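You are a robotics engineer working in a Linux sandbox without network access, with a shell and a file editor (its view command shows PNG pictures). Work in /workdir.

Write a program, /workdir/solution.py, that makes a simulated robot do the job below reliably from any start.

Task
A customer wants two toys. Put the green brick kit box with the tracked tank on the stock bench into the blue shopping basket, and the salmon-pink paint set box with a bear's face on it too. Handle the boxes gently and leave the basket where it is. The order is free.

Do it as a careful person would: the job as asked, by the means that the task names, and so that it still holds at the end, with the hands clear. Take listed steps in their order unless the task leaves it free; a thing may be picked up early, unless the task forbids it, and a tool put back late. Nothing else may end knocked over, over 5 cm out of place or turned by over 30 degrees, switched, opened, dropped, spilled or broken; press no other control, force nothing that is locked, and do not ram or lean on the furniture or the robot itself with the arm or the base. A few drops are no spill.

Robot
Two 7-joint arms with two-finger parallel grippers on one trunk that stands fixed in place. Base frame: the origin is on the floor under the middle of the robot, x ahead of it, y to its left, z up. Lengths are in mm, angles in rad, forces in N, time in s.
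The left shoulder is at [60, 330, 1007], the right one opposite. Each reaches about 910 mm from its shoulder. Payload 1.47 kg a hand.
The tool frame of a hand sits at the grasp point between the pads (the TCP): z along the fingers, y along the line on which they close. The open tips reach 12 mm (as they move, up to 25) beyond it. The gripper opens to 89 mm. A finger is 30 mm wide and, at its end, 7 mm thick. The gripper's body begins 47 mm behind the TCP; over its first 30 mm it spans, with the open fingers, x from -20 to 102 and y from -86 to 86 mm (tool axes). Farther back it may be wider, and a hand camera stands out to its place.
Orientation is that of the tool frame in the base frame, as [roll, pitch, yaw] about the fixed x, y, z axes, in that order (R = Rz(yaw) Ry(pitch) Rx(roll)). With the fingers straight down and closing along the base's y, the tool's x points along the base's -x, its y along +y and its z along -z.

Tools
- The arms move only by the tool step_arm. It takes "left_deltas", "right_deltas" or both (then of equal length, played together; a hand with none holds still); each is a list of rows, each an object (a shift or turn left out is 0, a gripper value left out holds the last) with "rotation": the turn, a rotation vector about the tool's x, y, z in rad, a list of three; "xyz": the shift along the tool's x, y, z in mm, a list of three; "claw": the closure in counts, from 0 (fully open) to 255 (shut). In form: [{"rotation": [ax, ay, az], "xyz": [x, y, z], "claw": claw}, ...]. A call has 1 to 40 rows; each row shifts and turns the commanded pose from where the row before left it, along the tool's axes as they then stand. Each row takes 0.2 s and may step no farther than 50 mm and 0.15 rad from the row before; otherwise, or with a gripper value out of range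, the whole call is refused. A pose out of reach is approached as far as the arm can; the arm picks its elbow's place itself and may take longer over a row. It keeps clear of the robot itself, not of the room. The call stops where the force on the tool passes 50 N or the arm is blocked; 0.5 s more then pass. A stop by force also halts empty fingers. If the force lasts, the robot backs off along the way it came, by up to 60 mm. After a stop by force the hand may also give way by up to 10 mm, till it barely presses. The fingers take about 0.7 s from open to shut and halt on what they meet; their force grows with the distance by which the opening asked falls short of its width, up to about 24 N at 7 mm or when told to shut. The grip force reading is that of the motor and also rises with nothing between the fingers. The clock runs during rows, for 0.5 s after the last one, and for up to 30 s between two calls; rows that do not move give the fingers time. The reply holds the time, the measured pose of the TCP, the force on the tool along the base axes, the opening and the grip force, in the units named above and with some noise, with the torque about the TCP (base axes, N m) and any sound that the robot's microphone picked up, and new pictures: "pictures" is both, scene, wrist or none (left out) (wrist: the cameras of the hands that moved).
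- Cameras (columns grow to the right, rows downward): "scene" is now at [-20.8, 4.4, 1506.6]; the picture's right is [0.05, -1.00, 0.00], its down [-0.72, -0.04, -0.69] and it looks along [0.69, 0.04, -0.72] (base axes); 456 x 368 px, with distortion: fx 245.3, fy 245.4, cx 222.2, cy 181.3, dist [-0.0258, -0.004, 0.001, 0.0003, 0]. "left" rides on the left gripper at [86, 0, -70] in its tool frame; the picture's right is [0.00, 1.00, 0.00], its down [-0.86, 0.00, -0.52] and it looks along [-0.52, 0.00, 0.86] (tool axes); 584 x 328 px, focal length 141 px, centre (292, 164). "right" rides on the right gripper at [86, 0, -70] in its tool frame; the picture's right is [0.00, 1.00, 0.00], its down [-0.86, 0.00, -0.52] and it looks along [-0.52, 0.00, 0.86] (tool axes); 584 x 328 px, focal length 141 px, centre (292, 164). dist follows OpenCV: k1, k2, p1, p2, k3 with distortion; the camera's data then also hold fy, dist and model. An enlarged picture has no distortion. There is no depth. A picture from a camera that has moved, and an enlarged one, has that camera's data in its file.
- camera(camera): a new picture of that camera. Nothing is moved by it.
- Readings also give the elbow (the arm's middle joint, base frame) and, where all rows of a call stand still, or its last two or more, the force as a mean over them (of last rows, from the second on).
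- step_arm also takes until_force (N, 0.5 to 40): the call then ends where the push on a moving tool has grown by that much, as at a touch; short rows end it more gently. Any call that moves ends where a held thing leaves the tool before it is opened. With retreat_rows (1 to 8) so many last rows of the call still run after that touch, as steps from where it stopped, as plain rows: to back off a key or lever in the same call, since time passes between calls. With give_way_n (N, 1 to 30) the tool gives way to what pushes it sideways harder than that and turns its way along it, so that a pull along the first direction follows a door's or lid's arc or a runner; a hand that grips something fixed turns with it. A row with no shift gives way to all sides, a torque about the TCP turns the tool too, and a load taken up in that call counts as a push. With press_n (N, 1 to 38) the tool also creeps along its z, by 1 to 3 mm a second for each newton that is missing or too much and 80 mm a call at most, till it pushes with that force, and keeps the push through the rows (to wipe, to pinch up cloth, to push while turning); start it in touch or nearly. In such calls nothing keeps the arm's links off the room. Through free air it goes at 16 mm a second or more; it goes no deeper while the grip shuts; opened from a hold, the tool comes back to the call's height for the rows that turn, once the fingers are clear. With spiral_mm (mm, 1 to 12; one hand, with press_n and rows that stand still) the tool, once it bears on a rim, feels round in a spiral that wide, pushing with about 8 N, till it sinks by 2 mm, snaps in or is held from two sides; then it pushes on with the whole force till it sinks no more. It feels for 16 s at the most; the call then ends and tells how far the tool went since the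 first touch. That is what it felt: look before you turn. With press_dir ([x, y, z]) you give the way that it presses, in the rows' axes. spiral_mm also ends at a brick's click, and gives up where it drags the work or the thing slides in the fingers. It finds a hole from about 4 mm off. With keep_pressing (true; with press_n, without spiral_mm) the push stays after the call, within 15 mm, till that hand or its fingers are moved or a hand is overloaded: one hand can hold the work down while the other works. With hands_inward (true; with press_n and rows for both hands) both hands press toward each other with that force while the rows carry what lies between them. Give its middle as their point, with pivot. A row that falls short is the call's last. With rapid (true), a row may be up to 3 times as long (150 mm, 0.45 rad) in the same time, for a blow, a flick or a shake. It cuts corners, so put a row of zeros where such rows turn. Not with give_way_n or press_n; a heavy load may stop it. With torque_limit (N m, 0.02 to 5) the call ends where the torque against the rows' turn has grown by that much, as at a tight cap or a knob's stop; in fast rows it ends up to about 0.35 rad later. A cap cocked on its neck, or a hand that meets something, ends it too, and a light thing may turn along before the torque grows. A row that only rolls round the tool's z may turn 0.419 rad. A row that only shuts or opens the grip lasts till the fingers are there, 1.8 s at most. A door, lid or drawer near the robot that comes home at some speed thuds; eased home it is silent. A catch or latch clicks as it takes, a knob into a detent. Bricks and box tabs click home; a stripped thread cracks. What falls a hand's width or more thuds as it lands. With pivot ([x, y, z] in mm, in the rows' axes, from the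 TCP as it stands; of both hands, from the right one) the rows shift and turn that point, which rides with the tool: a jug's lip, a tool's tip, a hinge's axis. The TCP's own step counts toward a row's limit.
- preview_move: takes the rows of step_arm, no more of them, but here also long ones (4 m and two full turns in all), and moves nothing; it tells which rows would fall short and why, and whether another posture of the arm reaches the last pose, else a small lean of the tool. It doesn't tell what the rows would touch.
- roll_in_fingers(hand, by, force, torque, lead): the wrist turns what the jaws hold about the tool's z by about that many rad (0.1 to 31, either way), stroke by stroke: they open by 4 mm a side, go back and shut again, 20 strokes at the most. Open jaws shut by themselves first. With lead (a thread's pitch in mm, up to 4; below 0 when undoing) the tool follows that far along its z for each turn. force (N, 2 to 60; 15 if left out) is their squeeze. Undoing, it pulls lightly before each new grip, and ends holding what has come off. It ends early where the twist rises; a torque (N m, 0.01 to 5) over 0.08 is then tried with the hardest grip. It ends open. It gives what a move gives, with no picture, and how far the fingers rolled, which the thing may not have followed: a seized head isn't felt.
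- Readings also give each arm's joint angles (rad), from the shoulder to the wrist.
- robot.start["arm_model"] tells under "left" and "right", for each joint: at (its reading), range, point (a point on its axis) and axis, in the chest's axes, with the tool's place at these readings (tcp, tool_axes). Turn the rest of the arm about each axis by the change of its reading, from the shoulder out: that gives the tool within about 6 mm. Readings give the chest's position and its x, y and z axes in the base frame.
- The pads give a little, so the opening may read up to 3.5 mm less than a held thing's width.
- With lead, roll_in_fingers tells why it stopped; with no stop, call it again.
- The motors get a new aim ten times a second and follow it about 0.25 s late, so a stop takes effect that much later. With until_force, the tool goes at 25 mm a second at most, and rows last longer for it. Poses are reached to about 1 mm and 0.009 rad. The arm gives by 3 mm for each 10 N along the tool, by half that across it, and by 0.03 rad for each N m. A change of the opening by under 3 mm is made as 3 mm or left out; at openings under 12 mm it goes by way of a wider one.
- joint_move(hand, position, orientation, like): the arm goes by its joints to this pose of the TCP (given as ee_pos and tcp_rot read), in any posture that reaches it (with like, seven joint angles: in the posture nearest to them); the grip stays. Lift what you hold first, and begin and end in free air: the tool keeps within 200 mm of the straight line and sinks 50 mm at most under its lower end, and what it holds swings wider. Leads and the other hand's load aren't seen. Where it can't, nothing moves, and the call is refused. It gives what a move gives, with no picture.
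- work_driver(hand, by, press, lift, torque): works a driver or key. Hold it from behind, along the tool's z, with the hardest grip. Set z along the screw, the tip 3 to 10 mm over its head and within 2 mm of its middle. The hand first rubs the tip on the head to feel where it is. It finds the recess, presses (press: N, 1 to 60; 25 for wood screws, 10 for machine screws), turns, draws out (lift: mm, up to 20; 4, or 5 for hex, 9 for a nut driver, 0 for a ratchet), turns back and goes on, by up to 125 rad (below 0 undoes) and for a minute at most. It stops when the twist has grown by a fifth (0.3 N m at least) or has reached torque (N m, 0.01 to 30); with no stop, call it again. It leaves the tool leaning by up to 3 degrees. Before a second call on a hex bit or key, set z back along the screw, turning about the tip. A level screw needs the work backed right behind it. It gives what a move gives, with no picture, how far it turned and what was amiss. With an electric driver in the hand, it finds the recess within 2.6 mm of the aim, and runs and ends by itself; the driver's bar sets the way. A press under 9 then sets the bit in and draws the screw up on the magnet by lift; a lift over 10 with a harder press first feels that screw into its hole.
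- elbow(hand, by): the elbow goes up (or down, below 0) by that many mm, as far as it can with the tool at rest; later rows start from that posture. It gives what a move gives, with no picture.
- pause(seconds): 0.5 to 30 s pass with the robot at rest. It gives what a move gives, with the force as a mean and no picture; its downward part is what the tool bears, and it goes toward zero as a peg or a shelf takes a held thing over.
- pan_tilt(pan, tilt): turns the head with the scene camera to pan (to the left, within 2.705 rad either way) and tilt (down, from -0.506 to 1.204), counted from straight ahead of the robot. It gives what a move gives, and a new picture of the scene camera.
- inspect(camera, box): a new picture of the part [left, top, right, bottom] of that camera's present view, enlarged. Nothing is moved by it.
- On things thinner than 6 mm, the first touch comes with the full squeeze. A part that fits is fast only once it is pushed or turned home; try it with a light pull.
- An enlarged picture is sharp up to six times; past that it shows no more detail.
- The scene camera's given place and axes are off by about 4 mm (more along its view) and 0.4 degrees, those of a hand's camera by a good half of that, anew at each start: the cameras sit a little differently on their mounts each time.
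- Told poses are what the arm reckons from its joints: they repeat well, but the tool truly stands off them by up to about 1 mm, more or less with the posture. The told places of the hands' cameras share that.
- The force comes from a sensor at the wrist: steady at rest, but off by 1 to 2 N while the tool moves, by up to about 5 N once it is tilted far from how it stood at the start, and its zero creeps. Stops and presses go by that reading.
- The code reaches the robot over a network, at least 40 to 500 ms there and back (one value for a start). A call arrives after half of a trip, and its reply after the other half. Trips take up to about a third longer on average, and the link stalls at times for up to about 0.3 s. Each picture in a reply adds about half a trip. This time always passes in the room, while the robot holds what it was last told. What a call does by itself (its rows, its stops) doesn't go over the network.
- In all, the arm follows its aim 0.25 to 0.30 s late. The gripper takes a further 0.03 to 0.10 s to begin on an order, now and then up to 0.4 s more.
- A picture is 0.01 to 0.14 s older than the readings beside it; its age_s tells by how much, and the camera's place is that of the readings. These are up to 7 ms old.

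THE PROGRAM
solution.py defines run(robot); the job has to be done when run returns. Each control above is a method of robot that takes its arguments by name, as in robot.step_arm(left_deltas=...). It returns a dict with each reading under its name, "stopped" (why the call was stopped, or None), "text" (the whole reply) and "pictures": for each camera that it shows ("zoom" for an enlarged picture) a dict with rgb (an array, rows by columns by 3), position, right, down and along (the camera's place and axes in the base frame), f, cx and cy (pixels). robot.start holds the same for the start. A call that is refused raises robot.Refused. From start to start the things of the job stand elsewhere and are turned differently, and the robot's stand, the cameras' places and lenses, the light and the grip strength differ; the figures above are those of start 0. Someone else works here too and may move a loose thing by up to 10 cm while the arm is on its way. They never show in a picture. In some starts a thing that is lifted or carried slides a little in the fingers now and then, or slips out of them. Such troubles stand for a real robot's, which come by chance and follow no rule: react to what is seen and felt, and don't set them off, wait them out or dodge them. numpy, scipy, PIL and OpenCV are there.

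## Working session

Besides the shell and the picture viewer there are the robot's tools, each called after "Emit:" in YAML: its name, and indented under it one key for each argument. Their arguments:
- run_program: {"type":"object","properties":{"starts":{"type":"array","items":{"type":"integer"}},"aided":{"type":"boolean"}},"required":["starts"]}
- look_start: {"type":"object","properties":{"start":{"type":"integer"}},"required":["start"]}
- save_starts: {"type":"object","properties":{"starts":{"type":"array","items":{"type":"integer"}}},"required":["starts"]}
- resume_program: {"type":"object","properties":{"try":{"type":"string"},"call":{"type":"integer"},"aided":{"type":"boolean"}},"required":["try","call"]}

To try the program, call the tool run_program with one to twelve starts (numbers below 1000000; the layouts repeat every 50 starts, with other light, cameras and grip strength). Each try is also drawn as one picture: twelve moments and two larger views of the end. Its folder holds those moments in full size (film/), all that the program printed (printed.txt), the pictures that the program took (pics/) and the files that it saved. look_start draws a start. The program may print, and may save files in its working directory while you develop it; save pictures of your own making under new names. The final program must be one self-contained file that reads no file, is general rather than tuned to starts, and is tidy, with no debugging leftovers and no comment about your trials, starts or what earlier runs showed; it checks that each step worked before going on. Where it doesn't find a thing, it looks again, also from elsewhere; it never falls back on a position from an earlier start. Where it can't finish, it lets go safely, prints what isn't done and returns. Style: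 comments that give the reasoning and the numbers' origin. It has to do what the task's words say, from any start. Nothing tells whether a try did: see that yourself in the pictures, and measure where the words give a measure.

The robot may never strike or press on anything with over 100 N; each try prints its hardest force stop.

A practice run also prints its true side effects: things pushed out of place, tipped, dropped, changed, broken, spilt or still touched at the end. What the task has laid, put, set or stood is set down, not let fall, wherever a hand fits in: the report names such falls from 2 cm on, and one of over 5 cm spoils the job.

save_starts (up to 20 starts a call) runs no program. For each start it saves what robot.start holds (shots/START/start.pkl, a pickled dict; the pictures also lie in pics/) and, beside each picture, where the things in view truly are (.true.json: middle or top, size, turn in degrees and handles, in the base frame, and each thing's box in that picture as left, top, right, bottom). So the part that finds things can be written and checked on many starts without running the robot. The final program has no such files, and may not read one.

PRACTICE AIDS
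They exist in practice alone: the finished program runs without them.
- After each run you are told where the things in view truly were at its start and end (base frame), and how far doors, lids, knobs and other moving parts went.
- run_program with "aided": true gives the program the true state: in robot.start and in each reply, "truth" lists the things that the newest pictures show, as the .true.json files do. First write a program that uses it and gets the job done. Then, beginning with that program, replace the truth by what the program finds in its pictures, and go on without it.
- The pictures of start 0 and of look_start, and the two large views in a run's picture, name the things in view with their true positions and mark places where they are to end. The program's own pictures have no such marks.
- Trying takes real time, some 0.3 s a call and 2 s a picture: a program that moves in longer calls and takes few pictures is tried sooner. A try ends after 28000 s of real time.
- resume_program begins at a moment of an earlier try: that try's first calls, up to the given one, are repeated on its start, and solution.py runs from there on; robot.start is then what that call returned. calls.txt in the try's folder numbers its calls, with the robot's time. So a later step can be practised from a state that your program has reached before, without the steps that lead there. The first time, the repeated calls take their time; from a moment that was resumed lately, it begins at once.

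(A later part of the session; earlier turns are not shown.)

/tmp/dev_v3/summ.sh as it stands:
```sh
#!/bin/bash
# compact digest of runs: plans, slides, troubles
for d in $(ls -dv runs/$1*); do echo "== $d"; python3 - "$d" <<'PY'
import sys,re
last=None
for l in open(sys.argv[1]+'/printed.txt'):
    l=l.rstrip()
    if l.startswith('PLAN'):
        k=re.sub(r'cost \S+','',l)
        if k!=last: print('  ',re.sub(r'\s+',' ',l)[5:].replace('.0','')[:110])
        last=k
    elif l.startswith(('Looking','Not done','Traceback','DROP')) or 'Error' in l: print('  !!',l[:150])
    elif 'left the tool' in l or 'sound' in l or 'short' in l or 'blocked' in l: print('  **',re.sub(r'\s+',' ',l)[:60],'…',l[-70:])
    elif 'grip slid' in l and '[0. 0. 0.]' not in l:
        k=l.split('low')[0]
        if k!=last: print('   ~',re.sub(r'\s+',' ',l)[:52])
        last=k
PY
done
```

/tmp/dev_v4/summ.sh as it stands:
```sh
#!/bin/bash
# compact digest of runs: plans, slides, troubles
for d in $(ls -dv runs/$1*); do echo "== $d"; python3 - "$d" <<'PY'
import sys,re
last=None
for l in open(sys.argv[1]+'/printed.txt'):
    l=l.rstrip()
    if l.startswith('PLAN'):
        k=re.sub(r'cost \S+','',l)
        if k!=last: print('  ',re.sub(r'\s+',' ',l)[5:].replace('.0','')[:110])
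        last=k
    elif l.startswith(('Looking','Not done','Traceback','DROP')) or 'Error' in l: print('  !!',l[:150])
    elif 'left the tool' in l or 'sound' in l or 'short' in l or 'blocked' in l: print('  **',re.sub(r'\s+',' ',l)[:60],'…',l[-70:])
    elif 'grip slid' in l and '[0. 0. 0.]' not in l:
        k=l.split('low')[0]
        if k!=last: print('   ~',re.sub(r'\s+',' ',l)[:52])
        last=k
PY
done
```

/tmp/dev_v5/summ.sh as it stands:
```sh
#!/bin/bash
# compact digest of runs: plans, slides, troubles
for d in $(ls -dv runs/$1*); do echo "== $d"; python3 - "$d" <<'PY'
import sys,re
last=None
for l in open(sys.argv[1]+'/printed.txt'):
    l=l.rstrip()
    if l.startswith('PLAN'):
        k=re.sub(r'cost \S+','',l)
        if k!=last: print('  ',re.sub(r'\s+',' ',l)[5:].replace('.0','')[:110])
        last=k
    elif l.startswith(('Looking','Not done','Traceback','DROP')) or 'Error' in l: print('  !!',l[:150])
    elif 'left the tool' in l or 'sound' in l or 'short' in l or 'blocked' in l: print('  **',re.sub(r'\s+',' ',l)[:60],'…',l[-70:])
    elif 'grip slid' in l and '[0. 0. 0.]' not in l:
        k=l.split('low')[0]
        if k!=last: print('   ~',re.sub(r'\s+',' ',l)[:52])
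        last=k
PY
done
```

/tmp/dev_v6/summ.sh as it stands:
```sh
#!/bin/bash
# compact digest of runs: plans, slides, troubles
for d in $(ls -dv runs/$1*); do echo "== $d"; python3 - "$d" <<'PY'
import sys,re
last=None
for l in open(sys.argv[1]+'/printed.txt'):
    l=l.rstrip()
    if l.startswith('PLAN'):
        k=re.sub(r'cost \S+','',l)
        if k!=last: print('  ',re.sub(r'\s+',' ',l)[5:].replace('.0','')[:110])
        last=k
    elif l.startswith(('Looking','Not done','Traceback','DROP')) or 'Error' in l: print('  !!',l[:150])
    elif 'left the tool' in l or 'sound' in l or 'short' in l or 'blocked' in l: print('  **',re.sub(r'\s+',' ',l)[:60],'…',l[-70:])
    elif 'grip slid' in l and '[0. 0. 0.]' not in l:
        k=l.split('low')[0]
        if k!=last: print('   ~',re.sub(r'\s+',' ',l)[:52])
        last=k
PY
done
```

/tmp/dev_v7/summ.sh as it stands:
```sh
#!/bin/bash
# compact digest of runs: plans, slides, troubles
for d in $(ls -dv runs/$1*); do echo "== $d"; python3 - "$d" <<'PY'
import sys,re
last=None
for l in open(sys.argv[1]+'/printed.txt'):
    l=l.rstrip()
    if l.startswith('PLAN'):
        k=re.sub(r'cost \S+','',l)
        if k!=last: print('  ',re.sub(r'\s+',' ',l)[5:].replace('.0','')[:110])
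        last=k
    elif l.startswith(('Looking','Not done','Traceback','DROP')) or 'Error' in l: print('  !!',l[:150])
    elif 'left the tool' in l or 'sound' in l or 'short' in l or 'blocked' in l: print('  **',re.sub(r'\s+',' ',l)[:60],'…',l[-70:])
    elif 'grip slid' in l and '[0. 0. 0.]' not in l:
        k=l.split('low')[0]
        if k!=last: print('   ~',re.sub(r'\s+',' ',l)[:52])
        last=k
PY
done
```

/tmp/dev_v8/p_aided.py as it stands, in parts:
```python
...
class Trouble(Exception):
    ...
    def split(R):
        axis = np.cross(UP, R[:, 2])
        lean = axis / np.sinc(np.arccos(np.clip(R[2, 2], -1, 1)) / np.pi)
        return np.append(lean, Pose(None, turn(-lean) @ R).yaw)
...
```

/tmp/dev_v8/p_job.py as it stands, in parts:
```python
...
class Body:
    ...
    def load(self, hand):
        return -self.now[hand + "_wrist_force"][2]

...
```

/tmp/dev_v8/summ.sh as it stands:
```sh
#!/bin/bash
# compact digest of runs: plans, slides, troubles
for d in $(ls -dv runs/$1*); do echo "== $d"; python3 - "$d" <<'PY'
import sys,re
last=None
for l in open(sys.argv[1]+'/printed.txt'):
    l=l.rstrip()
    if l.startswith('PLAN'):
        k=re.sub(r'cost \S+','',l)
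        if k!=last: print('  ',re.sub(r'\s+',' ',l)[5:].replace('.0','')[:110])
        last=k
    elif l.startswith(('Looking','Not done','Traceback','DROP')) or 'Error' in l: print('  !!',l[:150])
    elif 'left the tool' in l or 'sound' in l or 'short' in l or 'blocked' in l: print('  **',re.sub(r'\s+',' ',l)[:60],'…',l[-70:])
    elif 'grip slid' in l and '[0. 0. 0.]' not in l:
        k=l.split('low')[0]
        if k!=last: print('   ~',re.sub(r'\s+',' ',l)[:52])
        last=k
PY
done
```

```bash
cd /workdir; dev/summ.sh 055; cut -c1-170 runs/055_start1015/printed.txt | grep -v "handles\|park<\|travel<look\|fingers<travel\|travel<park\|agree" | awk '!/truth/ || $0!=last {print} /truth/{last=$0}' | grep -B9 "didn't come up" | head -50
```

```text
== runs/055_start1012
   green right cost 0.1/1.3 tilt 15 [ -0. 0. 175.] askew 0 [[0, 0, 0], [0, 0, 50]] [ 5. -37.] 7
   ~  grip slid [-0.3 0. 16.1] turn -3.2 low 1041 [ 393.1
   ~  grip slid [-0.1 -0. 18.5] turn -4.9 low 1059 [ 518.
   salmon left cost 0.7/2.7 tilt 28 [ -0. 0. 191.] askew 0 [[0, 0, 0], [0, 0, 0]] [-59. 52.] 0
  **  45 132.5 l lift<advance [440, 206, 1156] F [-0.5, -0.5, -0. … e held thing left the tool; the commanded pose is now the measured one
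  !! Looking again: the paint set box slipped out
   salmon left cost 0.8/2.8 tilt 28 [-14. 0. 191.] askew 0 [[0, 0, 0], [0, 0, 0]] [-59. 52.] -0
  **  63 174.3 l lift<advance [451, 219, 1103] F [0.1, -0.6, -0.3 … e held thing left the tool; the commanded pose is now the measured one
  !! Looking again: the paint set box slipped out
  **  83 220.8 l lift<advance [464, 234, 1138] F [-0.2, -0.4, -0. … e held thing left the tool; the commanded pose is now the measured one
  !! Looking again: the paint set box slipped out
   salmon left cost 0.8/2.8 tilt 28 [-14. 0. 191.] askew 0 [[0, 0, 0], [0, 0, 0]] [-59. 52.] 0
   ~  grip slid [-45.5 -0. 47.2] turn -30.9 low 980 [ 417
  ** 103 280.5 l set_down<put_back [430, 203, 1256] F [-0.3, -0.3 … e held thing left the tool; the commanded pose is now the measured one
  !! Looking again: the paint set box has slid to the fingers' ends
   salmon left cost 0.8/2.8 tilt 28 [-14. 0. 191.] askew 0 [[0, 0, 0], [0, 0, 0]] [-59. 52.] -0
   ~  grip slid [ 2.3 0. -2.7] turn -2.0 low 1066 [ 490.9
== runs/055_start1015
   green right cost 4.6/7.7 tilt 15 [ -0. 0. 185.] askew 0 [[0, 0, 100], [0, 20, 0]] [ -5. -37.] 7
  !! Looking again: the brick kit box didn't come up
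  !! Looking again: the brick kit box didn't come up
   green right cost 5/8.4 tilt 28 [ -0. 0. 191.] askew 0 [[0, 0, 50], [0, 10, 0]] [ -6. -49.] -0
   ~  grip slid [ 0. -0. 4.1] turn 0.7 low 1059 [ 682.5 -
   salmon left cost 1.6/2.9 tilt 38 [ -0. 0. 197.] askew -0 [[0, 0, 0], [0, 0, 50]] [-59. 39.] 0
  **  88 217.8 l lift<advance [478, 327, 1108] F [0.4, 0.0, 0.3]  … e held thing left the tool; the commanded pose is now the measured one
  !! Looking again: the paint set box slipped out
   salmon left cost 1.6/2.8 tilt 38 [ -0. 0. 197.] askew 0 [[0, 0, 0], [0, 0, 50]] [-59. 39.] 0
  !! Looking again: the paint set box didn't come up
  !! Looking again: the paint set box didn't come up
  ** 152 363.9 l lift<advance [466, 311, 1086] F [0.0, 0.2, 0.7]  … e held thing left the tool; the commanded pose is now the measured one
  !! Looking again: the paint set box slipped out
  ** 172 410.2 l lift<advance [462, 308, 1105] F [0.2, 0.0, 0.5]  … e held thing left the tool; the commanded pose is now the measured one
  !! Looking again: the paint set box slipped out
   salmon left cost 1.6/2.8 tilt 38 [ -0. 0. 197.] askew 0 [[0, 0, 0], [0, 0, 50]] [-59. 39.] -0
  ** 192 457.9 l lift<advance [459, 308, 1104] F [0.0, 0.0, 0.2]  … e held thing left the tool; the commanded pose is now the measured one
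  !! Looking again: the paint set box slipped out
   salmon left cost 1.6/3 tilt 38 [ -0. 0. 197.] askew -0 [[0, 0, 0], [0, 0, 50]] [-59. 39.] 0
  ** 212 506.1 l lift<advance [456, 287, 1214] F [0.4, 0.1, 0.3]  … e held thing left the tool; the commanded pose is now the measured one
  !! Looking again: the paint set box slipped out
  !! Looking again: the paint set box isn't in sight
  !! Looking again: the paint set box isn't in sight
  !! Not done: the paint set box is not in the basket.
== runs/055_start1020
   green right cost 0.6/0.9 tilt 28 [ -0. 0. 181.] askew 0 [[0, 0, 0], [0, 0, 0]] [ 6. -37.] 0
   salmon left cost 0.8/2.6 tilt 28 [-14. 0. 191.] askew 0 [[0, 0, 0], [0, 0, 0]] [-59. 52.] 0
  **  44 119.0 l lift<advance [546, 293, 1085] F [0.0, -1.1, 0.4] … e held thing left the tool; the commanded pose is now the measured one
  !! Looking again: the paint set box slipped out
   salmon left cost 0.8/2.6 tilt 28 [-14. 0. 191.] askew 0 [[0, 0, 0], [0, 0, 0]] [-59. 52.] -0
   ~  grip slid [0.4 0. 8.4] turn 0.6 low 1057 [ 518.2 -0
 14   44.3 r fingers<lift<advance       [663, -288, 984] F [0.4, 0.4, 0.2] w 59.1 27.8 el [189, -352, 1274] q7 0.4 
        truth [('brick', [663.0, -288.0, 900.0], 170.0, 0), ('shopp', [700.0, -50.0, 908.0], 0.0, 0), ('craft', [481.0, 326.0, 905.0], 98.0, 0)]
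        grip slid [0. 0. 0.] turn 0.0 low 799 [ 662.8 -288.   899.6] yaw -9.9 tilt 0 h200
 16   46.2 r lift<advance               [664, -289, 1001] F [1.9, 0.0, 0.6] w 59.1 27.7 el [186, -352, 1276] q7 0.4 
 17   47.3 r set_down<put_back          [663, -289, 1001] F [0.7, -0.1, -0.7] w 59.1 27.3 el [186, -351, 1276] q7 0.4 stopped in row 1 (right hand): the force on the tool
 18   48.4 r set_down<put_back          [663, -289, 1001] F [0.4, -0.5, 0.7] w 59.1 27.3 el [185, -351, 1276] q7 0.4 stopped in row 1 (right hand): the force on the tool 
 19   49.5 r fingers<let_go<set_down<pu [663, -289, 1001] F [0.1, -0.3, 0.0] w 72.0 0.1 el [185, -351, 1276] q7 0.4 
 20   51.0 r withdraw<let_go<set_down<p [656, -288, 1060] F [0.1, -0.9, 0.1] w 72.0 0.0 el [172, -345, 1282] q7 0.4 
 21   52.1 r withdraw<let_go<set_down<p [655, -288, 1120] F [0.2, -0.3, -0.5] w 72.0 0.0 el [177, -344, 1281] q7 0.4 
Looking again: the brick kit box didn't come up
--
 36   96.8 r fingers<lift<advance       [663, -291, 985] F [-0.2, 0.5, 1.0] w 59.1 28.4 el [188, -355, 1274] q7 0.4 
        truth [('brick', [662.0, -291.0, 900.0], 171.0, 0), ('shopp', [700.0, -50.0, 908.0], 0.0, 0), ('craft', [481.0, 326.0, 905.0], 98.0, 0)]
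        grip slid [0. 0. 0.] turn 0.0 low 800 [ 663.  -291.2  900.3] yaw -9.2 tilt 0 h200
 38   98.3 r lift<advance               [664, -290, 1000] F [-0.1, 0.6, -1.1] w 60.5 0.0 el [188, -354, 1274] q7 0.4 
 39   99.4 r set_down<put_back          [664, -290, 1003] F [0.2, -0.3, -3.0] w 59.1 27.4 el [187, -353, 1275] q7 0.4 stopped in row 1 (right hand): the force on the tool
 40  100.5 r set_down<put_back          [664, -291, 1003] F [0.1, -0.2, -2.9] w 59.1 27.3 el [187, -353, 1275] q7 0.4 stopped in row 1 (right hand): the force on the tool
 41  101.6 r fingers<let_go<set_down<pu [664, -291, 1003] F [0.3, -0.3, -0.1] w 72.0 0.1 el [187, -353, 1275] q7 0.4 
 42  103.1 r withdraw<let_go<set_down<p [656, -288, 1062] F [0.3, -0.2, -0.5] w 72.0 0.1 el [174, -347, 1281] q7 0.4 
 43  104.2 r withdraw<let_go<set_down<p [657, -290, 1120] F [0.3, -0.3, -0.2] w 72.0 0.0 el [181, -346, 1279] q7 0.4 
Looking again: the brick kit box didn't come up
--
105  260.5 l fingers<lift<advance       [472, 314, 998] F [0.6, 0.3, 3.2] w 52.4 27.3 el [62, 351, 1304] q7 -2.0 
        truth [('brick', [696.0, -101.0, 903.0], 180.0, 0), ('shopp', [700.0, -50.0, 908.0], 0.0, 0), ('craft', [472.0, 312.0, 905.0], 96.0, 0)]
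        grip slid [0. 0. 0.] turn 0.0 low 801 [471.8 314.7 906.2] yaw -84.4 tilt 0 h210
107  262.6 l lift<advance               [472, 314, 1012] F [0.4, 0.6, 1.9] w 52.4 28.2 el [59, 352, 1304] q7 -2.0 
108  263.7 l set_down<put_back          [472, 314, 1012] F [0.3, 0.5, 1.1] w 52.4 27.9 el [59, 351, 1304] q7 -2.0 stopped in row 1 (left hand): the force on the tool chan
109  264.8 l set_down<put_back          [472, 314, 1012] F [0.2, 0.3, 1.1] w 52.4 28.0 el [60, 351, 1304] q7 -2.0 stopped in row 1 (left hand): the force on the tool chan
110  265.9 l fingers<let_go<set_down<pu [472, 314, 1012] F [0.1, 0.5, 0.7] w 64.7 0.1 el [60, 351, 1304] q7 -2.0 
111  267.4 l withdraw<let_go<set_down<p [470, 334, 1068] F [0.5, 0.0, 0.9] w 64.7 0.0 el [53, 353, 1304] q7 -1.9 
112  268.6 l withdraw<let_go<set_down<p [470, 334, 1120] F [0.4, 0.4, 0.5] w 64.7 0.1 el [52, 353, 1304] q7 -1.8 
Looking again: the paint set box didn't come up
--
127  311.9 l fingers<lift<advance       [468, 314, 998] F [0.5, 0.1, 3.2] w 52.4 28.4 el [62, 353, 1304] q7 -2.0 
        truth [('brick', [696.0, -101.0, 903.0], 180.0, 0), ('shopp', [700.0, -50.0, 908.0], 0.0, 0), ('craft', [469.0, 311.0, 905.0], 95.0, 0)]
        grip slid [0. 0. 0.] turn 0.0 low 800 [467.9 314.2 905.4] yaw -85.4 tilt 0 h210
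129  314.1 l lift<advance               [468, 314, 1012] F [0.2, 0.6, 1.1] w 52.4 28.1 el [56, 353, 1304] q7 -2.0 
130  315.2 l set_down<put_back          [469, 314, 1012] F [0.0, 0.5, 1.2] w 52.4 27.6 el [56, 353, 1304] q7 -2.0 stopped in row 1 (left hand): the force on the tool chan
131  316.3 l set_down<put_back          [469, 314, 1012] F [0.2, 0.2, 1.1] w 52.4 27.6 el [56, 353, 1304] q7 -2.0 stopped in row 1 (left hand): the force on the tool chan
132  317.4 l fingers<let_go<set_down<pu [469, 314, 1012] F [0.1, 0.3, 0.6] w 64.7 0.1 el [56, 353, 1304] q7 -2.0 
133  319.1 l withdraw<let_go<set_down<p [467, 333, 1068] F [0.3, 0.1, 0.6] w 64.7 0.0 el [50, 355, 1303] q7 -1.9 
134  320.1 l withdraw<let_go<set_down<p [467, 332, 1120] F [0.2, 0.3, 0.7] w 64.7 0.1 el [48, 355, 1303] q7 -1.8 
Looking again: the paint set box didn't come up
```

View /workdir/runs/055_start1015/film.png

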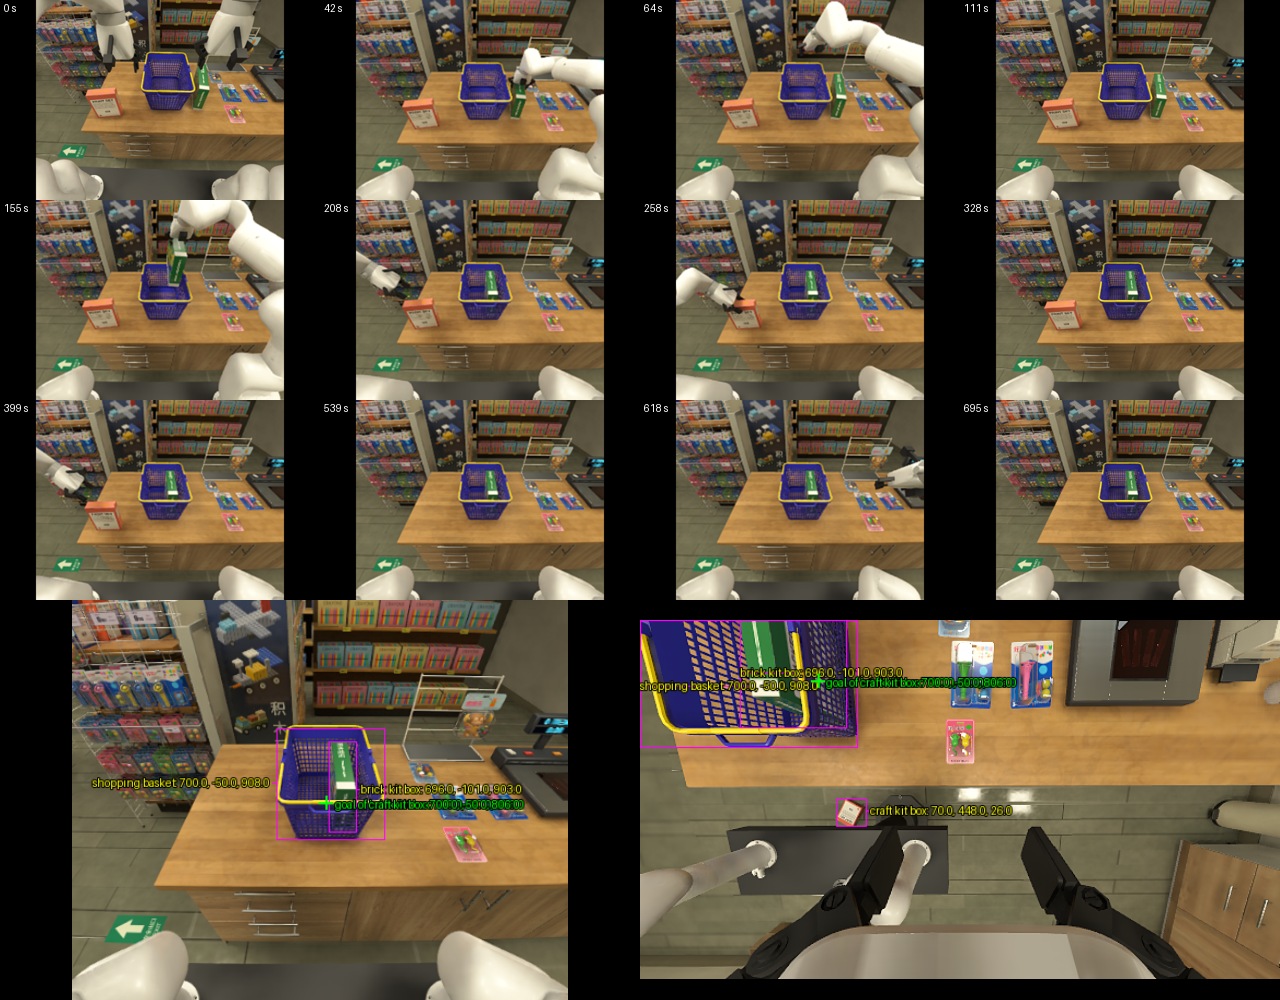

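```bash
cd /workdir; cat > /tmp/slips.py <<'E'
import glob,re,ast
rows=[];lifts=[]
for f in sorted(glob.glob('runs/*/printed.txt')):
    L=open(f).read().split('\n'); plan=None; truth=None; grip=None
    for i,l in enumerate(L):
        if l.startswith('PLAN') and 'askew' in l: plan=l
        if 'truth [' in l:
            try: truth=ast.literal_eval(l.split('truth ')[1])
            except: pass
        m=re.match(r'\s*(\d+)\s+([\d.]+) ([lr]) (\S+)\s+(\[.*?\])',l)
        if m and m[4].startswith('fingers<lift'): grip=ast.literal_eval(m[5]); tg=float(m[2]); lifts.append(f)
        if m and 'left the tool' in l and plan and truth and grip:
            toy='brick' if 'green' in plan else 'craft'
            before=[t for t in truth if t[0]==toy]
            after=None
            for l2 in L[i:]:
                if 'truth [' in l2:
                    t2=[t for t in ast.literal_eval(l2.split('truth ')[1]) if t[0]==toy]
                    if t2: after=t2[0]; break
            p=ast.literal_eval(m[5])
            tilt=re.search(r'tilt (\S+) (\[.*?\])',plan); sh=re.search(r'(\[\[.*?\]\])',plan)
            if before and after: rows.append((toy,p[2]-grip[2],m[4].split('<')[0],tilt[1],re.sub(r'\s+',' ',tilt[2]),sh[1].replace('.0',''),round(float(m[2])-tg,1),[round(a-b) for a,b in zip(after[1],before[0][1])],round(after[2]-before[0][2]),after[3],f[5:-12]))
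print(len(lifts),len(rows))
for r in sorted(rows): print(*r)
E
python3 /tmp/slips.py | cut -c1-150
```

```text
324 86
brick 84 lift 28.0 [ -0. 0. 181.] [[0, 0, 0], [0, 0, 50]] 2.7 [2, -1, 0] -1 0 033_start211
brick 85 lift 38.0 [-25. 0. 187.] [[0, 0, 0], [0, 20, 0]] 3.5 [1, -1, 0] -1 0 031_start154
brick 85 lift 60.0 [-50. 0. 202.] [[0, 0, 0], [0, 20, 0]] 2.7 [-9, -10, 0] 0 0 049_start407
brick 90 lift 46.0 [-25. 0. 192.] [[0, 0, 0], [0, 20, 0]] 3.9 [-7, -1, 0] 0 0 031_start164
brick 93 lift 38.0 [-25. 0. 187.] [[0, 0, 0], [0, 20, 0]] 4.3 [-10, 3, 0] -359 0 031_start153
brick 93 lift 38.0 [-25. 0. 187.] [[0, 10], [0, 0]] 3.4 [-9, -4, 0] -1 0 009_start59
brick 93 lift 60.0 [-50. 0. 202.] [[0, 0, 0], [0, 20, 0]] 2.9 [-12, -13, 0] 3 0 049_start407
brick 95 lift 38.0 [ -0. 0. 187.] [[0, 0, 150], [0, 0, 0]] 3.7 [-21, -3, 0] -1 0 048_start401
brick 96 lift 38.0 [-25. 0. 187.] [[0, 0, 0], [0, 20, 0]] 3.2 [-6, 5, 0] 0 0 031_start154
brick 97 lift 38.0 [ -0. 0. 187.] [[0, 0, 0], [0, 0, 50]] 3.4 [-1, 1, 0] 0 0 031_start156
brick 97 lift 38.0 [-25. 0. 187.] [[0, 10], [0, 0]] 3.3 [3, 0, 0] 0 0 009_start59
brick 103 lift 38.0 [ -0. 0. 187.] [[0, 0, 0], [0, 20, 0]] 3.9 [3, -134, -70] 0 90 013_start100
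brick 103 lift 60.0 [-50. 0. 202.] [[0, 0, 0], [0, 20, 0]] 2.9 [-11, -17, 0] 4 0 049_start407
brick 107 lift 28.0 [ -0. 0. 181.] [[0, 0, 100], [0, 0, 50]] 3.8 [-30, 0, 0] -2 0 052_start480
brick 108 lift 53.0 [-50. 0. 197.] [[0, 0, 0], [0, 20, 0]] 3.4 [-21, -22, 0] 0 0 049_start407
brick 109 lift 28.0 [ -0. 0. 181.] [[0, 0, 0], [0, 0, 0]] 3.8 [-3, 0, 0] 0 0 013_start116
brick 111 lift 0.0 [ -0. 0. 199.] [[0, 0, 150], [0, 20, 0]] 3.6 [-39, -6, 0] 1 0 048_start401
brick 112 lift 28.0 [ -0. 0. 181.] [[0, 0, 0], [0, 0, 0]] 3.6 [0, 0, 0] -2 0 046_start70
brick 112 lift 60.0 [-50. 0. 202.] [[0, 0, 0], [0, 20, 0]] 3.0 [-20, -17, 0] 4 0 049_start407
brick 116 lift 38.0 [ -0. 0. 187.] [[0, 0, 0], [0, 0, 50]] 3.5 [6, 3, 0] 2 0 013_start106
brick 119 lift 46.0 [-25. 0. 192.] [[0, 0, 50], [0, 0, 0]] 4.5 [-19, 35, 4] -1 17 052_start459
brick 133 lift 53.0 [-50. 0. 197.] [[0, 0, 50], [3, 20, 0]] 3.8 [-19, -3, 0] 0 0 031_start157
brick 134 lift 60.0 [-50. 0. 202.] [[0, 0, 0], [0, 20, 0]] 3.2 [-26, -20, 0] 0 0 049_start407
brick 140 lift 38.0 [-25. 0. 187.] [[0, 0], [0, 20]] 3.4 [-24, 1, 0] 0 0 009_start54
brick 156 lift 38.0 [-25. 0. 187.] [[0, 0], [0, 0]] 4.0 [-22, -16, 0] 0 0 009_start52
brick 156 lift 46.0 [-25. 0. 192.] [[0, 0, 0], [0, 20, 0]] 4.8 [7, -7, 0] 0 0 031_start164
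brick 169 lift 60.0 [-50. 0. 202.] [[0, 0, 0], [0, 20, 0]] 3.8 [-144, 7, -88] 1 102 049_start407
brick 174 lift 46.0 [-25. 0. 192.] [[0, 0, 0], [0, 20, 0]] 4.5 [0, -1, 0] 0 0 031_start164
brick 178 lift 28.0 [ -0. 0. 181.] [[0, 0, 0], [0, 0, 50]] 4.0 [0, 2, 0] -1 0 033_start211
brick 180 set_down 28.0 [ -0. 0. 181.] [[0, 0, 50], [0, 0, 50]] 18.6 [24, 4, -266] -1 0 032_start160
brick 180 set_down 38.0 [ -0. 0. 187.] [[0, 0, 50], [0, 0, 0]] 14.9 [12, 2, -269] 3 0 032_start160
brick 252 lift 53.0 [-50. 0. 197.] [[0, 0, 0], [0, 20, 0]] 4.9 [85, -99, -55] -1 90 034_start257
brick 264 lift 28.0 [ -0. 0. 181.] [[0, 0, 0], [0, 0, 0]] 5.8 [1, -1, 0] 0 0 013_start116
brick 264 lift 28.0 [ -0. 0. 181.] [[0, 0, 0], [0, 0, 0]] 6.6 [43, -134, -33] -8 69 046_start70
brick 266 cross 28.0 [ -0. 0. 181.] [[0, 0, 150], [0, 0, 0]] 9.0 [-86, 92, -261] 9 0 048_start401
brick 266 lift 28.0 [ -0. 0. 181.] [[0, 0, 0], [0, 0, 0]] 5.7 [0, -1, 0] 0 0 013_start116
brick 267 cross 28.0 [ -0. 0. 181.] [[0, 0, 0], [0, 0, 50]] 7.8 [46, 67, -266] -12 0 031_start158
brick 273 cross 53.0 [-50. 0. 197.] [[0, 0, 0], [3, 20, 0]] 7.6 [103, 64, -264] 14 0 031_start157
brick 273 cross 53.0 [-50. 0. 197.] [[0, 0, 0], [3, 20, 0]] 7.8 [117, 76, -265] 12 0 034_start207
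craft 83 lift 28.0 [ -0. 0. 191.] [[0, 0, 150], [0, 0, 50]] 3.1 [-16, -1, 0] 0 0 033_start160
craft 83 lift 28.0 [-14. 0. 191.] [[0, 0, 0], [0, 10, 0]] 3.5 [-2, -6, 0] 0 0 050_start456
craft 84 lift 15.0 [-14. 0. 185.] [[0, 0, 50], [0, 20, 0]] 3.8 [-11, -3, 0] -1 0 034_start264
craft 84 lift 38.0 [-14. 0. 197.] [[0, 0], [0, 0]] 2.9 [-4, 6, 0] -2 0 009_start59
craft 85 lift 15.0 [-14. 0. 185.] [[0, 0, 0], [0, 20, 0]] 3.7 [-3, 4, 0] -1 0 034_start264
craft 89 lift 15.0 [-14. 0. 185.] [[0, 0, 50], [0, 20, 0]] 2.7 [-17, 8, 0] 1 0 033_start214
craft 89 lift 28.0 [ -0. 0. 191.] [[0, 0], [0, 0]] 3.3 [1, 1, 0] 0 0 009_start61
craft 89 lift 28.0 [-43. 0. 191.] [[0, 0, 0], [0, 20, 0]] 3.0 [0, 0, 0] 0 0 040_start257
craft 89 lift 38.0 [ -0. 0. 197.] [[0, 0, 0], [0, 0, 50]] 3.1 [-2, -3, 0] -3 0 055_start1015
craft 89 lift 38.0 [-14. 0. 197.] [[0, 0], [0, 20]] 3.1 [-5, -3, 0] 0 0 009_start50
craft 93 lift 38.0 [ -0. 0. 197.] [[0, 0], [0, 0]] 3.1 [11, -10, 0] 0 0 009_start59
craft 94 lift 15.0 [-14. 0. 185.] [[0, 0, 50], [0, 20, 0]] 3.8 [-6, 0, 0] 0 0 034_start264
craft 94 lift 28.0 [-14. 0. 191.] [[0, 0, 0], [0, 0, 0]] 3.2 [-6, -9, 0] -1 0 055_start1020
craft 94 lift 28.0 [-14. 0. 191.] [[0, 0, 0], [0, 0, 50]] 4.0 [-14, 7, 0] -3 0 034_start209
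craft 94 lift 38.0 [-14. 0. 197.] [[0, 0, 0], [0, 20, 0]] 3.1 [2, -3, 0] 1 0 034_start257
craft 98 lift 15.0 [-14. 0. 185.] [[0, 0, 0], [0, 20, 0]] 2.9 [-16, 9, 0] 0 0 033_start214
craft 102 lift 28.0 [ -0. 0. 191.] [[0, 0, 0], [0, 0, 0]] 3.4 [6, 1, 0] -3 0 046_start70
craft 107 lift 38.0 [ -0. 0. 197.] [[0, 0, 0], [0, 0, 50]] 3.2 [-1, -20, 0] -4 0 055_start1015
craft 108 lift 38.0 [ -0. 0. 197.] [[0, 0, 0], [0, 0, 50]] 3.3 [0, 1, 0] 0 0 055_start1015
craft 110 lift 28.0 [-43. 0. 191.] [[0, 0, 0], [0, 0, 0]] 3.2 [-46, -7, 0] 2 180 032_start152
craft 111 lift 38.0 [ -0. 0. 197.] [[0, 0, 0], [0, 0, 50]] 3.3 [-4, -14, 0] -3 0 055_start1015
craft 112 lift 28.0 [-14. 0. 191.] [[0, 0, 0], [0, 0, 0]] 3.5 [14, 14, 0] 0 0 055_start1012
craft 113 lift 38.0 [ -0. 0. 197.] [[0, 0, 150], [0, 0, 50]] 3.8 [-49, -8, 0] -3 0 050_start456
craft 117 lift 28.0 [-14. 0. 191.] [[0, 0, 100], [0, 0, 50]] 3.3 [-53, 10, 0] 1 0 044_start33
craft 130 lift 28.0 [-14. 0. 191.] [[0, 0, 150], [0, 10, 0]] 4.4 [-45, 40, 0] -2 0 050_start456
craft 142 lift 15.0 [-14. 0. 185.] [[0, 0, 0], [0, 20, 0]] 4.5 [-31, 8, 0] 3 0 034_start264
craft 143 lift 28.0 [ -0. 0. 191.] [[0, 0, 0], [0, 20, 0]] 4.8 [-205, 174, -825] -139 90 034_start253
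craft 144 set_down 38.0 [ -0. 0. 197.] [[0, 0, 150], [0, 0, 50]] 19.4 [66, -13, -258] 1 0 031_start156
craft 146 lift 28.0 [-14. 0. 191.] [[0, 0, 0], [0, 0, 0]] 3.7 [-33, -30, 0] -1 0 055_start1012
craft 154 lift 28.0 [ -0. 0. 191.] [[0, 0], [0, 0]] 4.4 [2, -5, 0] 0 0 009_start61
craft 158 set_down 0.0 [ -0. 0. 189.] [[0, 0, 50], [0, 20, 0]] 17.0 [67, -41, -284] 1 0 046_start89
craft 163 set_down 28.0 [-14. 0. 191.] [[0, 0, 0], [0, 0, 50]] 18.0 [21, -9, -259] 0 0 031_start158
craft 165 lift 28.0 [ -0. 0. 191.] [[0, 0, 0], [0, 0, 0]] 3.9 [20, 25, 0] 8 0 055_start1012
craft 202 lift 28.0 [ -0. 0. 191.] [[0, 0, 100], [0, 0, 0]] 4.5 [72, 43, -79] 0 90 032_start152
craft 212 lift 28.0 [ -0. 0. 191.] [[0, 0], [0, 0]] 4.5 [-5, -23, 0] 4 0 009_start61
craft 217 lift 38.0 [ -0. 0. 197.] [[0, 0, 0], [0, 0, 50]] 4.5 [-387, 161, -879] -207 90 055_start1015
craft 253 cross 28.0 [ -0. 0. 191.] [[0, 0], [0, 0]] 30.0 [-29, 14, 0] -8 0 009_start61
craft 264 lift 15.0 [ -0. 0. 185.] [[0, 0, 0], [0, 20, 0]] 5.7 [0, -1, 0] 0 0 052_start469
craft 264 set_down 28.0 [-14. 0. 191.] [[0, 0, 0], [0, 0, 0]] 6.2 [0, 0, 0] 0 0 055_start1012
craft 265 cross 28.0 [ -0. 0. 191.] [[0, 0, 0], [0, 0, 0]] 9.4 [108, -148, -236] -16 38 046_start70
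craft 265 cross 28.0 [ -0. 0. 191.] [[0, 0, 0], [0, 0, 50]] 7.4 [50, -92, -260] -7 180 032_start152
craft 265 lift 28.0 [-14. 0. 191.] [[0, 0, 100], [0, 0, 50]] 5.2 [-94, 2, 0] 0 0 045_start33
craft 266 cross 15.0 [-29. 0. 185.] [[0, 0, 0], [0, 0, 0]] 8.0 [-86, 9, -344] 32 90 023_start101
craft 266 lift 15.0 [ -0. 0. 185.] [[0, 0, 0], [0, 20, 0]] 5.3 [1, 1, 0] 0 0 052_start469
craft 268 cross 38.0 [-29. 0. 197.] [[0, 0, 0], [0, 20, 0]] 6.5 [149, -104, -345] -5 90 049_start407
craft 269 cross 28.0 [-43. 0. 191.] [[0, 0], [3, 20]] 7.6 [138, -192, -344] -350 90 009_start57
craft 277 cross 15.0 [ -0. 0. 185.] [[0, 0, 0], [0, 20, 0]] 7.7 [288, -168, -290] -109 90 052_start469
```

```bash
cd /workdir; cat dev/x_drag.py; echo ------; cat dev/x_pinch.py | head -40; ls -d runs/03[4-9]* runs/04[3-6]* | tr '\n' ' '; python3 - <<'E'
import json,glob
f=sorted(glob.glob('shots/8/pics/*.true.json')+glob.glob('shots/0/pics/*.true.json'))
print(f)
for g in f[:3]:
  for t in json.load(open(g)) if isinstance(json.load(open(g)),list) else json.load(open(g))['things']: print(t)
E
```

```text
def _run(robot):
    body = Body(robot); hand = 'left'
    def where():
        r = robot.camera(camera='scene')
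    tool = Pose(np.array([542., 303., 900.]), pointing(0., 0.))
    body.fingers(hand, 0.)
    body.travel(hand, tool.shifted(150 * UP)); body.look(hand)
    body.move(hand, [tool])
    body.move(hand, [tool.shifted(-50 * UP)], until_force=5)
    for press in (8, 16, 28):
        body.now = robot.step_arm(left_deltas=[{}] * 3, press_n=press)
        for k in range(2):
            body.move(hand, [body.tool(hand).shifted([-15, 0, 0])], step=3., press_n=press)
        where()
    body.move(hand, [body.tool(hand).shifted(100 * UP)])
    body.look(hand)
------

# ---- experiment: pinch a lying box's corner from above ----
def _run(robot):
    body = Body(robot); hand = 'right'
    body.look_with_head()
    T = TRUTH['brick kit box']; print({k: v for k, v in T.items()})
    print([ (k, v.get('centre'), v.get('size'), v.get('yaw')) for k, v in TRUTH.items()])
    slab = Box(BRICK_KIT, np.array([280., 200., 60.]), upright(*T['centre'][:2], T['centre'][2] - 30, np.radians(T['yaw'])))
    corners = slab.pose.place(np.array([[sx * 140, sy * 100, 60] for sx in (-1, 1) for sy in (-1, 1)], float))
    k = np.argmin(corners[:, 1]); sx, sy = (-1, -1, 1, 1)[k], (-1, 1, -1, 1)[k]
    inward = slab.pose.R @ unit(np.array([-sx, -sy, 0.]))
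    print('corner', corners[k], inward)
    yaw = np.arctan2(inward[1], inward[0])
    for inset in (17.,):
        grip = Pose(corners[k] + inset * inward + 0 * UP, pointing(yaw, 0.))
        body.travel(hand, grip.shifted(150 * UP)); body.look(hand)
        body.move(hand, [grip], until_force=4); body.look(hand)
        for opening in (70, 62, 54, 46, 38):
            body.fingers(hand, opening)
            if body.now[hand + '_grip_width'] > opening + 4: break
        body.look(hand)
        body.move(hand, [grip.shifted(25 * UP)], step=8.); body.look(hand)
        body.move(hand, [grip], until_force=4)
        body.fingers(hand, FULL_OPENING); body.withdraw(hand)
runs/034_start201 runs/034_start203 runs/034_start207 runs/034_start209 runs/034_start210 runs/034_start253 runs/034_start257 runs/034_start264 runs/035_start257 runs/036_start257 runs/037_start257 runs/038_start101 runs/039_start113 runs/043_start33 runs/044_start33 runs/045_start33 runs/046_start70 runs/046_start71 runs/046_start83 runs/046_start89 ['shots/0/pics/000_left.true.json', 'shots/0/pics/000_right.true.json', 'shots/0/pics/000_scene.true.json', 'shots/8/pics/000_left.true.json', 'shots/8/pics/000_right.true.json', 'shots/8/pics/000_scene.true.json']
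{'name': 'brick kit box', 'centre': [568.0, -272.0, 900.0], 'size': [280.0, 60.0, 200.0], 'yaw': -178.0, 'tilt': 0, 'foot_top_z': [800.0, 1000.0], 'box': [141, 142, 220, 229]}
{'name': 'shopping basket', 'centre': [819.0, -45.0, 908.0], 'size': [506.0, 310.0, 216.0], 'yaw': 179.0, 'tilt': 0, 'foot_top_z': [800.0, 1016.0], 'handles': [[1036.0, -50.0, 1009.0], [602.0, -41.0, 1009.0], [822.0, 102.0, 1009.0]], 'box': [202, 183, 289, 273]}
{'name': 'craft kit box', 'centre': [695.0, 316.0, 905.0], 'size': [160.0, 53.0, 210.0], 'yaw': 19.0, 'tilt': 0, 'foot_top_z': [800.0, 1010.0], 'box': [321, 178, 350, 242]}
{'name': 'brick kit box', 'centre': [568.0, -272.0, 900.0], 'size': [280.0, 60.0, 200.0], 'yaw': -178.0, 'tilt': 0, 'foot_top_z': [800.0, 1000.0], 'box': [233, 138, 271, 220]}
{'name': 'shopping basket', 'centre': [819.0, -45.0, 908.0], 'size': [506.0, 310.0, 216.0], 'yaw': 179.0, 'tilt': 0, 'foot_top_z': [800.0, 1016.0], 'handles': [[1036.0, -50.0, 1009.0], [602.0, -41.0, 1009.0], [822.0, 102.0, 1009.0]], 'box': [273, 177, 348, 264]}
{'name': 'craft kit box', 'centre': [695.0, 316.0, 905.0], 'size': [160.0, 53.0, 210.0], 'yaw': 19.0, 'tilt': 0, 'foot_top_z': [800.0, 1010.0], 'box': [370, 173, 410, 232]}
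{'name': 'brick kit box', 'centre': [568.0, -272.0, 900.0], 'size': [280.0, 60.0, 200.0], 'yaw': -178.0, 'tilt': 0, 'foot_top_z': [800.0, 1000.0], 'box': [291, 136, 347, 237]}
{'name': 'shopping basket', 'centre': [819.0, -45.0, 908.0], 'size': [506.0, 310.0, 216.0], 'yaw': 179.0, 'tilt': 0, 'foot_top_z': [800.0, 1016.0], 'handles': [[1036.0, -50.0, 1009.0], [602.0, -41.0, 1009.0], [822.0, 102.0, 1009.0]], 'box': [200, 86, 296, 187]}
{'name': 'craft kit box', 'centre': [695.0, 316.0, 905.0], 'size': [160.0, 53.0, 210.0], 'yaw': 19.0, 'tilt': 0, 'foot_top_z': [800.0, 1010.0], 'box': [138, 123, 165, 187]}
```

```bash
cd /workdir; python3 - <<'E'
from PIL import Image
import json
fs=['runs/053_start1008/pics/009_right.png','runs/053_start1008/pics/033_right.png']
ims=[Image.open(f).resize((1168,656),Image.LANCZOS).crop((200,0,1000,540)) for f in fs]
W=Image.new('RGB',(1600,540))
for i,m in enumerate(ims): W.paste(m,(800*i,0))
W.save('/tmp/v1.png')
print(open('runs/053_start1008/pics/033_right.json').read())
E
cat runs/036_start257/printed.txt | cut -c1-160 | head -30; tail -30 runs/037_start257/solution.py | head -40
```

```text
{"position": [545.2, -431.4, 1338.9], "right": [-0.199, -0.98, 0.0038], "down": [-0.9675, 0.1958, -0.1601], "along": [0.156, -0.0355, -0.9871], "f": 141.1, "cx": 292.0, "cy": 164.0, "age_s": 0.046}
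        truth [('brick', [562.0, -400.0, 845.0], -142.0, 90), ('shopp', [878.0, 14.0, 908.0], 88.0, 0), ('craft', [458.0, 249.0, 905.0], 170.0, 0)]
{'name': 'brick kit box', 'centre': [562.0, -400.0, 845.0], 'size': [280.0, 60.0, 200.0], 'yaw': -142.0, 'tilt': 90, 'foot_top_z': [800.0, 890.0]}
[('brick kit box', [562.0, -400.0, 845.0], [280.0, 60.0, 200.0], -142.0), ('shopping basket', [878.0, 14.0, 908.0], [506.0, 310.0, 216.0], 88.0), ('craft kit bo
corner [ 513.2 -565.   875. ] [0.1 1.  0. ]
  2   71.8 r travel<_run                [515, -547, 1025] F [-0.1, -0.6, -0.2] w 88.8 0.1 el [133, -360, 1294] q7 -1.9 
        truth [('brick', [562.0, -400.0, 845.0], -142.0, 90), ('shopp', [878.0, 14.0, 908.0], 88.0, 0), ('craft', [458.0, 249.0, 905.0], 170.0, 0)]
  4   78.7 r _run<_run_code             [515, -548, 875] F [0.1, -0.3, 0.0] w 88.8 0.0 el [169, -371, 1281] q7 -1.9 
        truth [('brick', [562.0, -400.0, 845.0], -142.0, 90), ('shopp', [878.0, 14.0, 908.0], 88.0, 0), ('craft', [458.0, 249.0, 905.0], 170.0, 0)]
  6   80.3 r fingers<_run<_run_code     [515, -548, 875] F [0.1, -0.5, 0.0] w 69.6 0.0 el [169, -371, 1281] q7 -1.9 
  7   81.3 r fingers<_run<_run_code     [515, -548, 875] F [0.2, -0.8, 0.0] w 62.2 0.8 el [169, -371, 1281] q7 -1.9 
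  8   82.4 r fingers<_run<_run_code     [515, -549, 876] F [-0.7, -2.6, 1.6] w 53.3 3.2 el [169, -371, 1281] q7 -1.9 
  9   83.4 r fingers<_run<_run_code     [515, -548, 876] F [-0.1, -2.1, 1.9] w 47.4 4.1 el [169, -371, 1281] q7 -1.9 
 10   84.5 r fingers<_run<_run_code     [515, -548, 875] F [-1.8, -1.6, 1.0] w 38.1 0.4 el [170, -371, 1281] q7 -1.9 stopped in row 1 (right hand): the held thi
        truth [('brick', [565.0, -388.0, 845.0], -143.0, 90), ('shopp', [878.0, 14.0, 908.0], 88.0, 0), ('craft', [458.0, 249.0, 905.0], 170.0, 0)]
 12   86.3 r _run<_run_code             [515, -548, 899] F [-0.5, 0.0, -0.4] w 37.7 0.1 el [160, -368, 1285] q7 -1.9 
        truth [('brick', [565.0, -388.0, 845.0], -143.0, 90), ('shopp', [878.0, 14.0, 908.0], 88.0, 0), ('craft', [458.0, 249.0, 905.0], 170.0, 0)]
 14   88.2 r _run<_run_code             [515, -548, 875] F [-0.5, -1.1, 0.4] w 37.7 0.5 el [170, -371, 1281] q7 -1.9 
 15   89.5 r fingers<_run<_run_code     [516, -549, 875] F [-0.2, -0.3, -0.1] w 88.8 0.1 el [169, -371, 1281] q7 -1.9 
 16   91.0 r withdraw<_run              [516, -549, 936] F [-0.1, -0.2, -0.2] w 88.8 0.1 el [148, -365, 1289] q7 -1.9 
 17   92.6 r withdraw<_run              [514, -550, 1119] F [0.1, -0.6, -0.6] w 88.8 0.2 el [138, -363, 1292] q7 -1.9 



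                                                                                                                                                                
def run(robot):
    try:
        _run(Spy(robot))
    except Exception:
        traceback.print_exc(file=__import__('sys').stdout)
    finally:
        pickle.dump(LOG, open('log2.pkl', 'wb'))
        print('\n' * 3 + ' ' * 3000)

# ---- experiment: push a box off the packs with rising fingers ----
def _packs():
    print('PACKS', ' | '.join(f"{k[:6]} {[int(x) for x in v['centre']]} {v['yaw']:.0f} t{v['tilt']}" for k, v in TRUTH.items() if k.startswith(('brick', 'sticky', 'blow', 'bouncy'))))
def _run(robot):
    body = Body(robot); hand = 'right'
    for h in SHOULDER: body.park(h)
    body.look_with_head(); _packs()
    T = TRUTH['brick kit box']; top = T['foot_top_z'][1]
    slab = upright(*T['centre'][:2], 800., np.radians(T['yaw']))
    normals = slab.R @ np.array([[1, 0, 0], [0, 1, 0], [-1, 0, 0], [0, -1, 0]], float).T
    k = np.argmin(normals[1]); n = normals[:, k]; half = (140, 100)[k % 2]
    yaw = np.arctan2(n[1], n[0]); print('face', k, n, 'top', top)
    R = pointing(yaw, 0.)
    start = Pose(slab.p + n * (half + 15 + 12) + (top - 800 - 38) * UP, R)
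    body.travel(hand, start.shifted(180 * UP)); body.look(hand)
    body.move(hand, [start], until_force=4)
    here = body.tool(hand)
    end = Pose(start.p - 120 * n, R); end.p[2] = top + 2
    body.move(hand, [here.shifted(3 * UP), end], until_force=10)
    body.move(hand, [body.tool(hand).shifted(20 * n), body.tool(hand).shifted(20 * n + 150 * UP)])
    body.park(hand); body.look_with_head(); body.look_from_above(np.array([560., -480, 800])); _packs()
```

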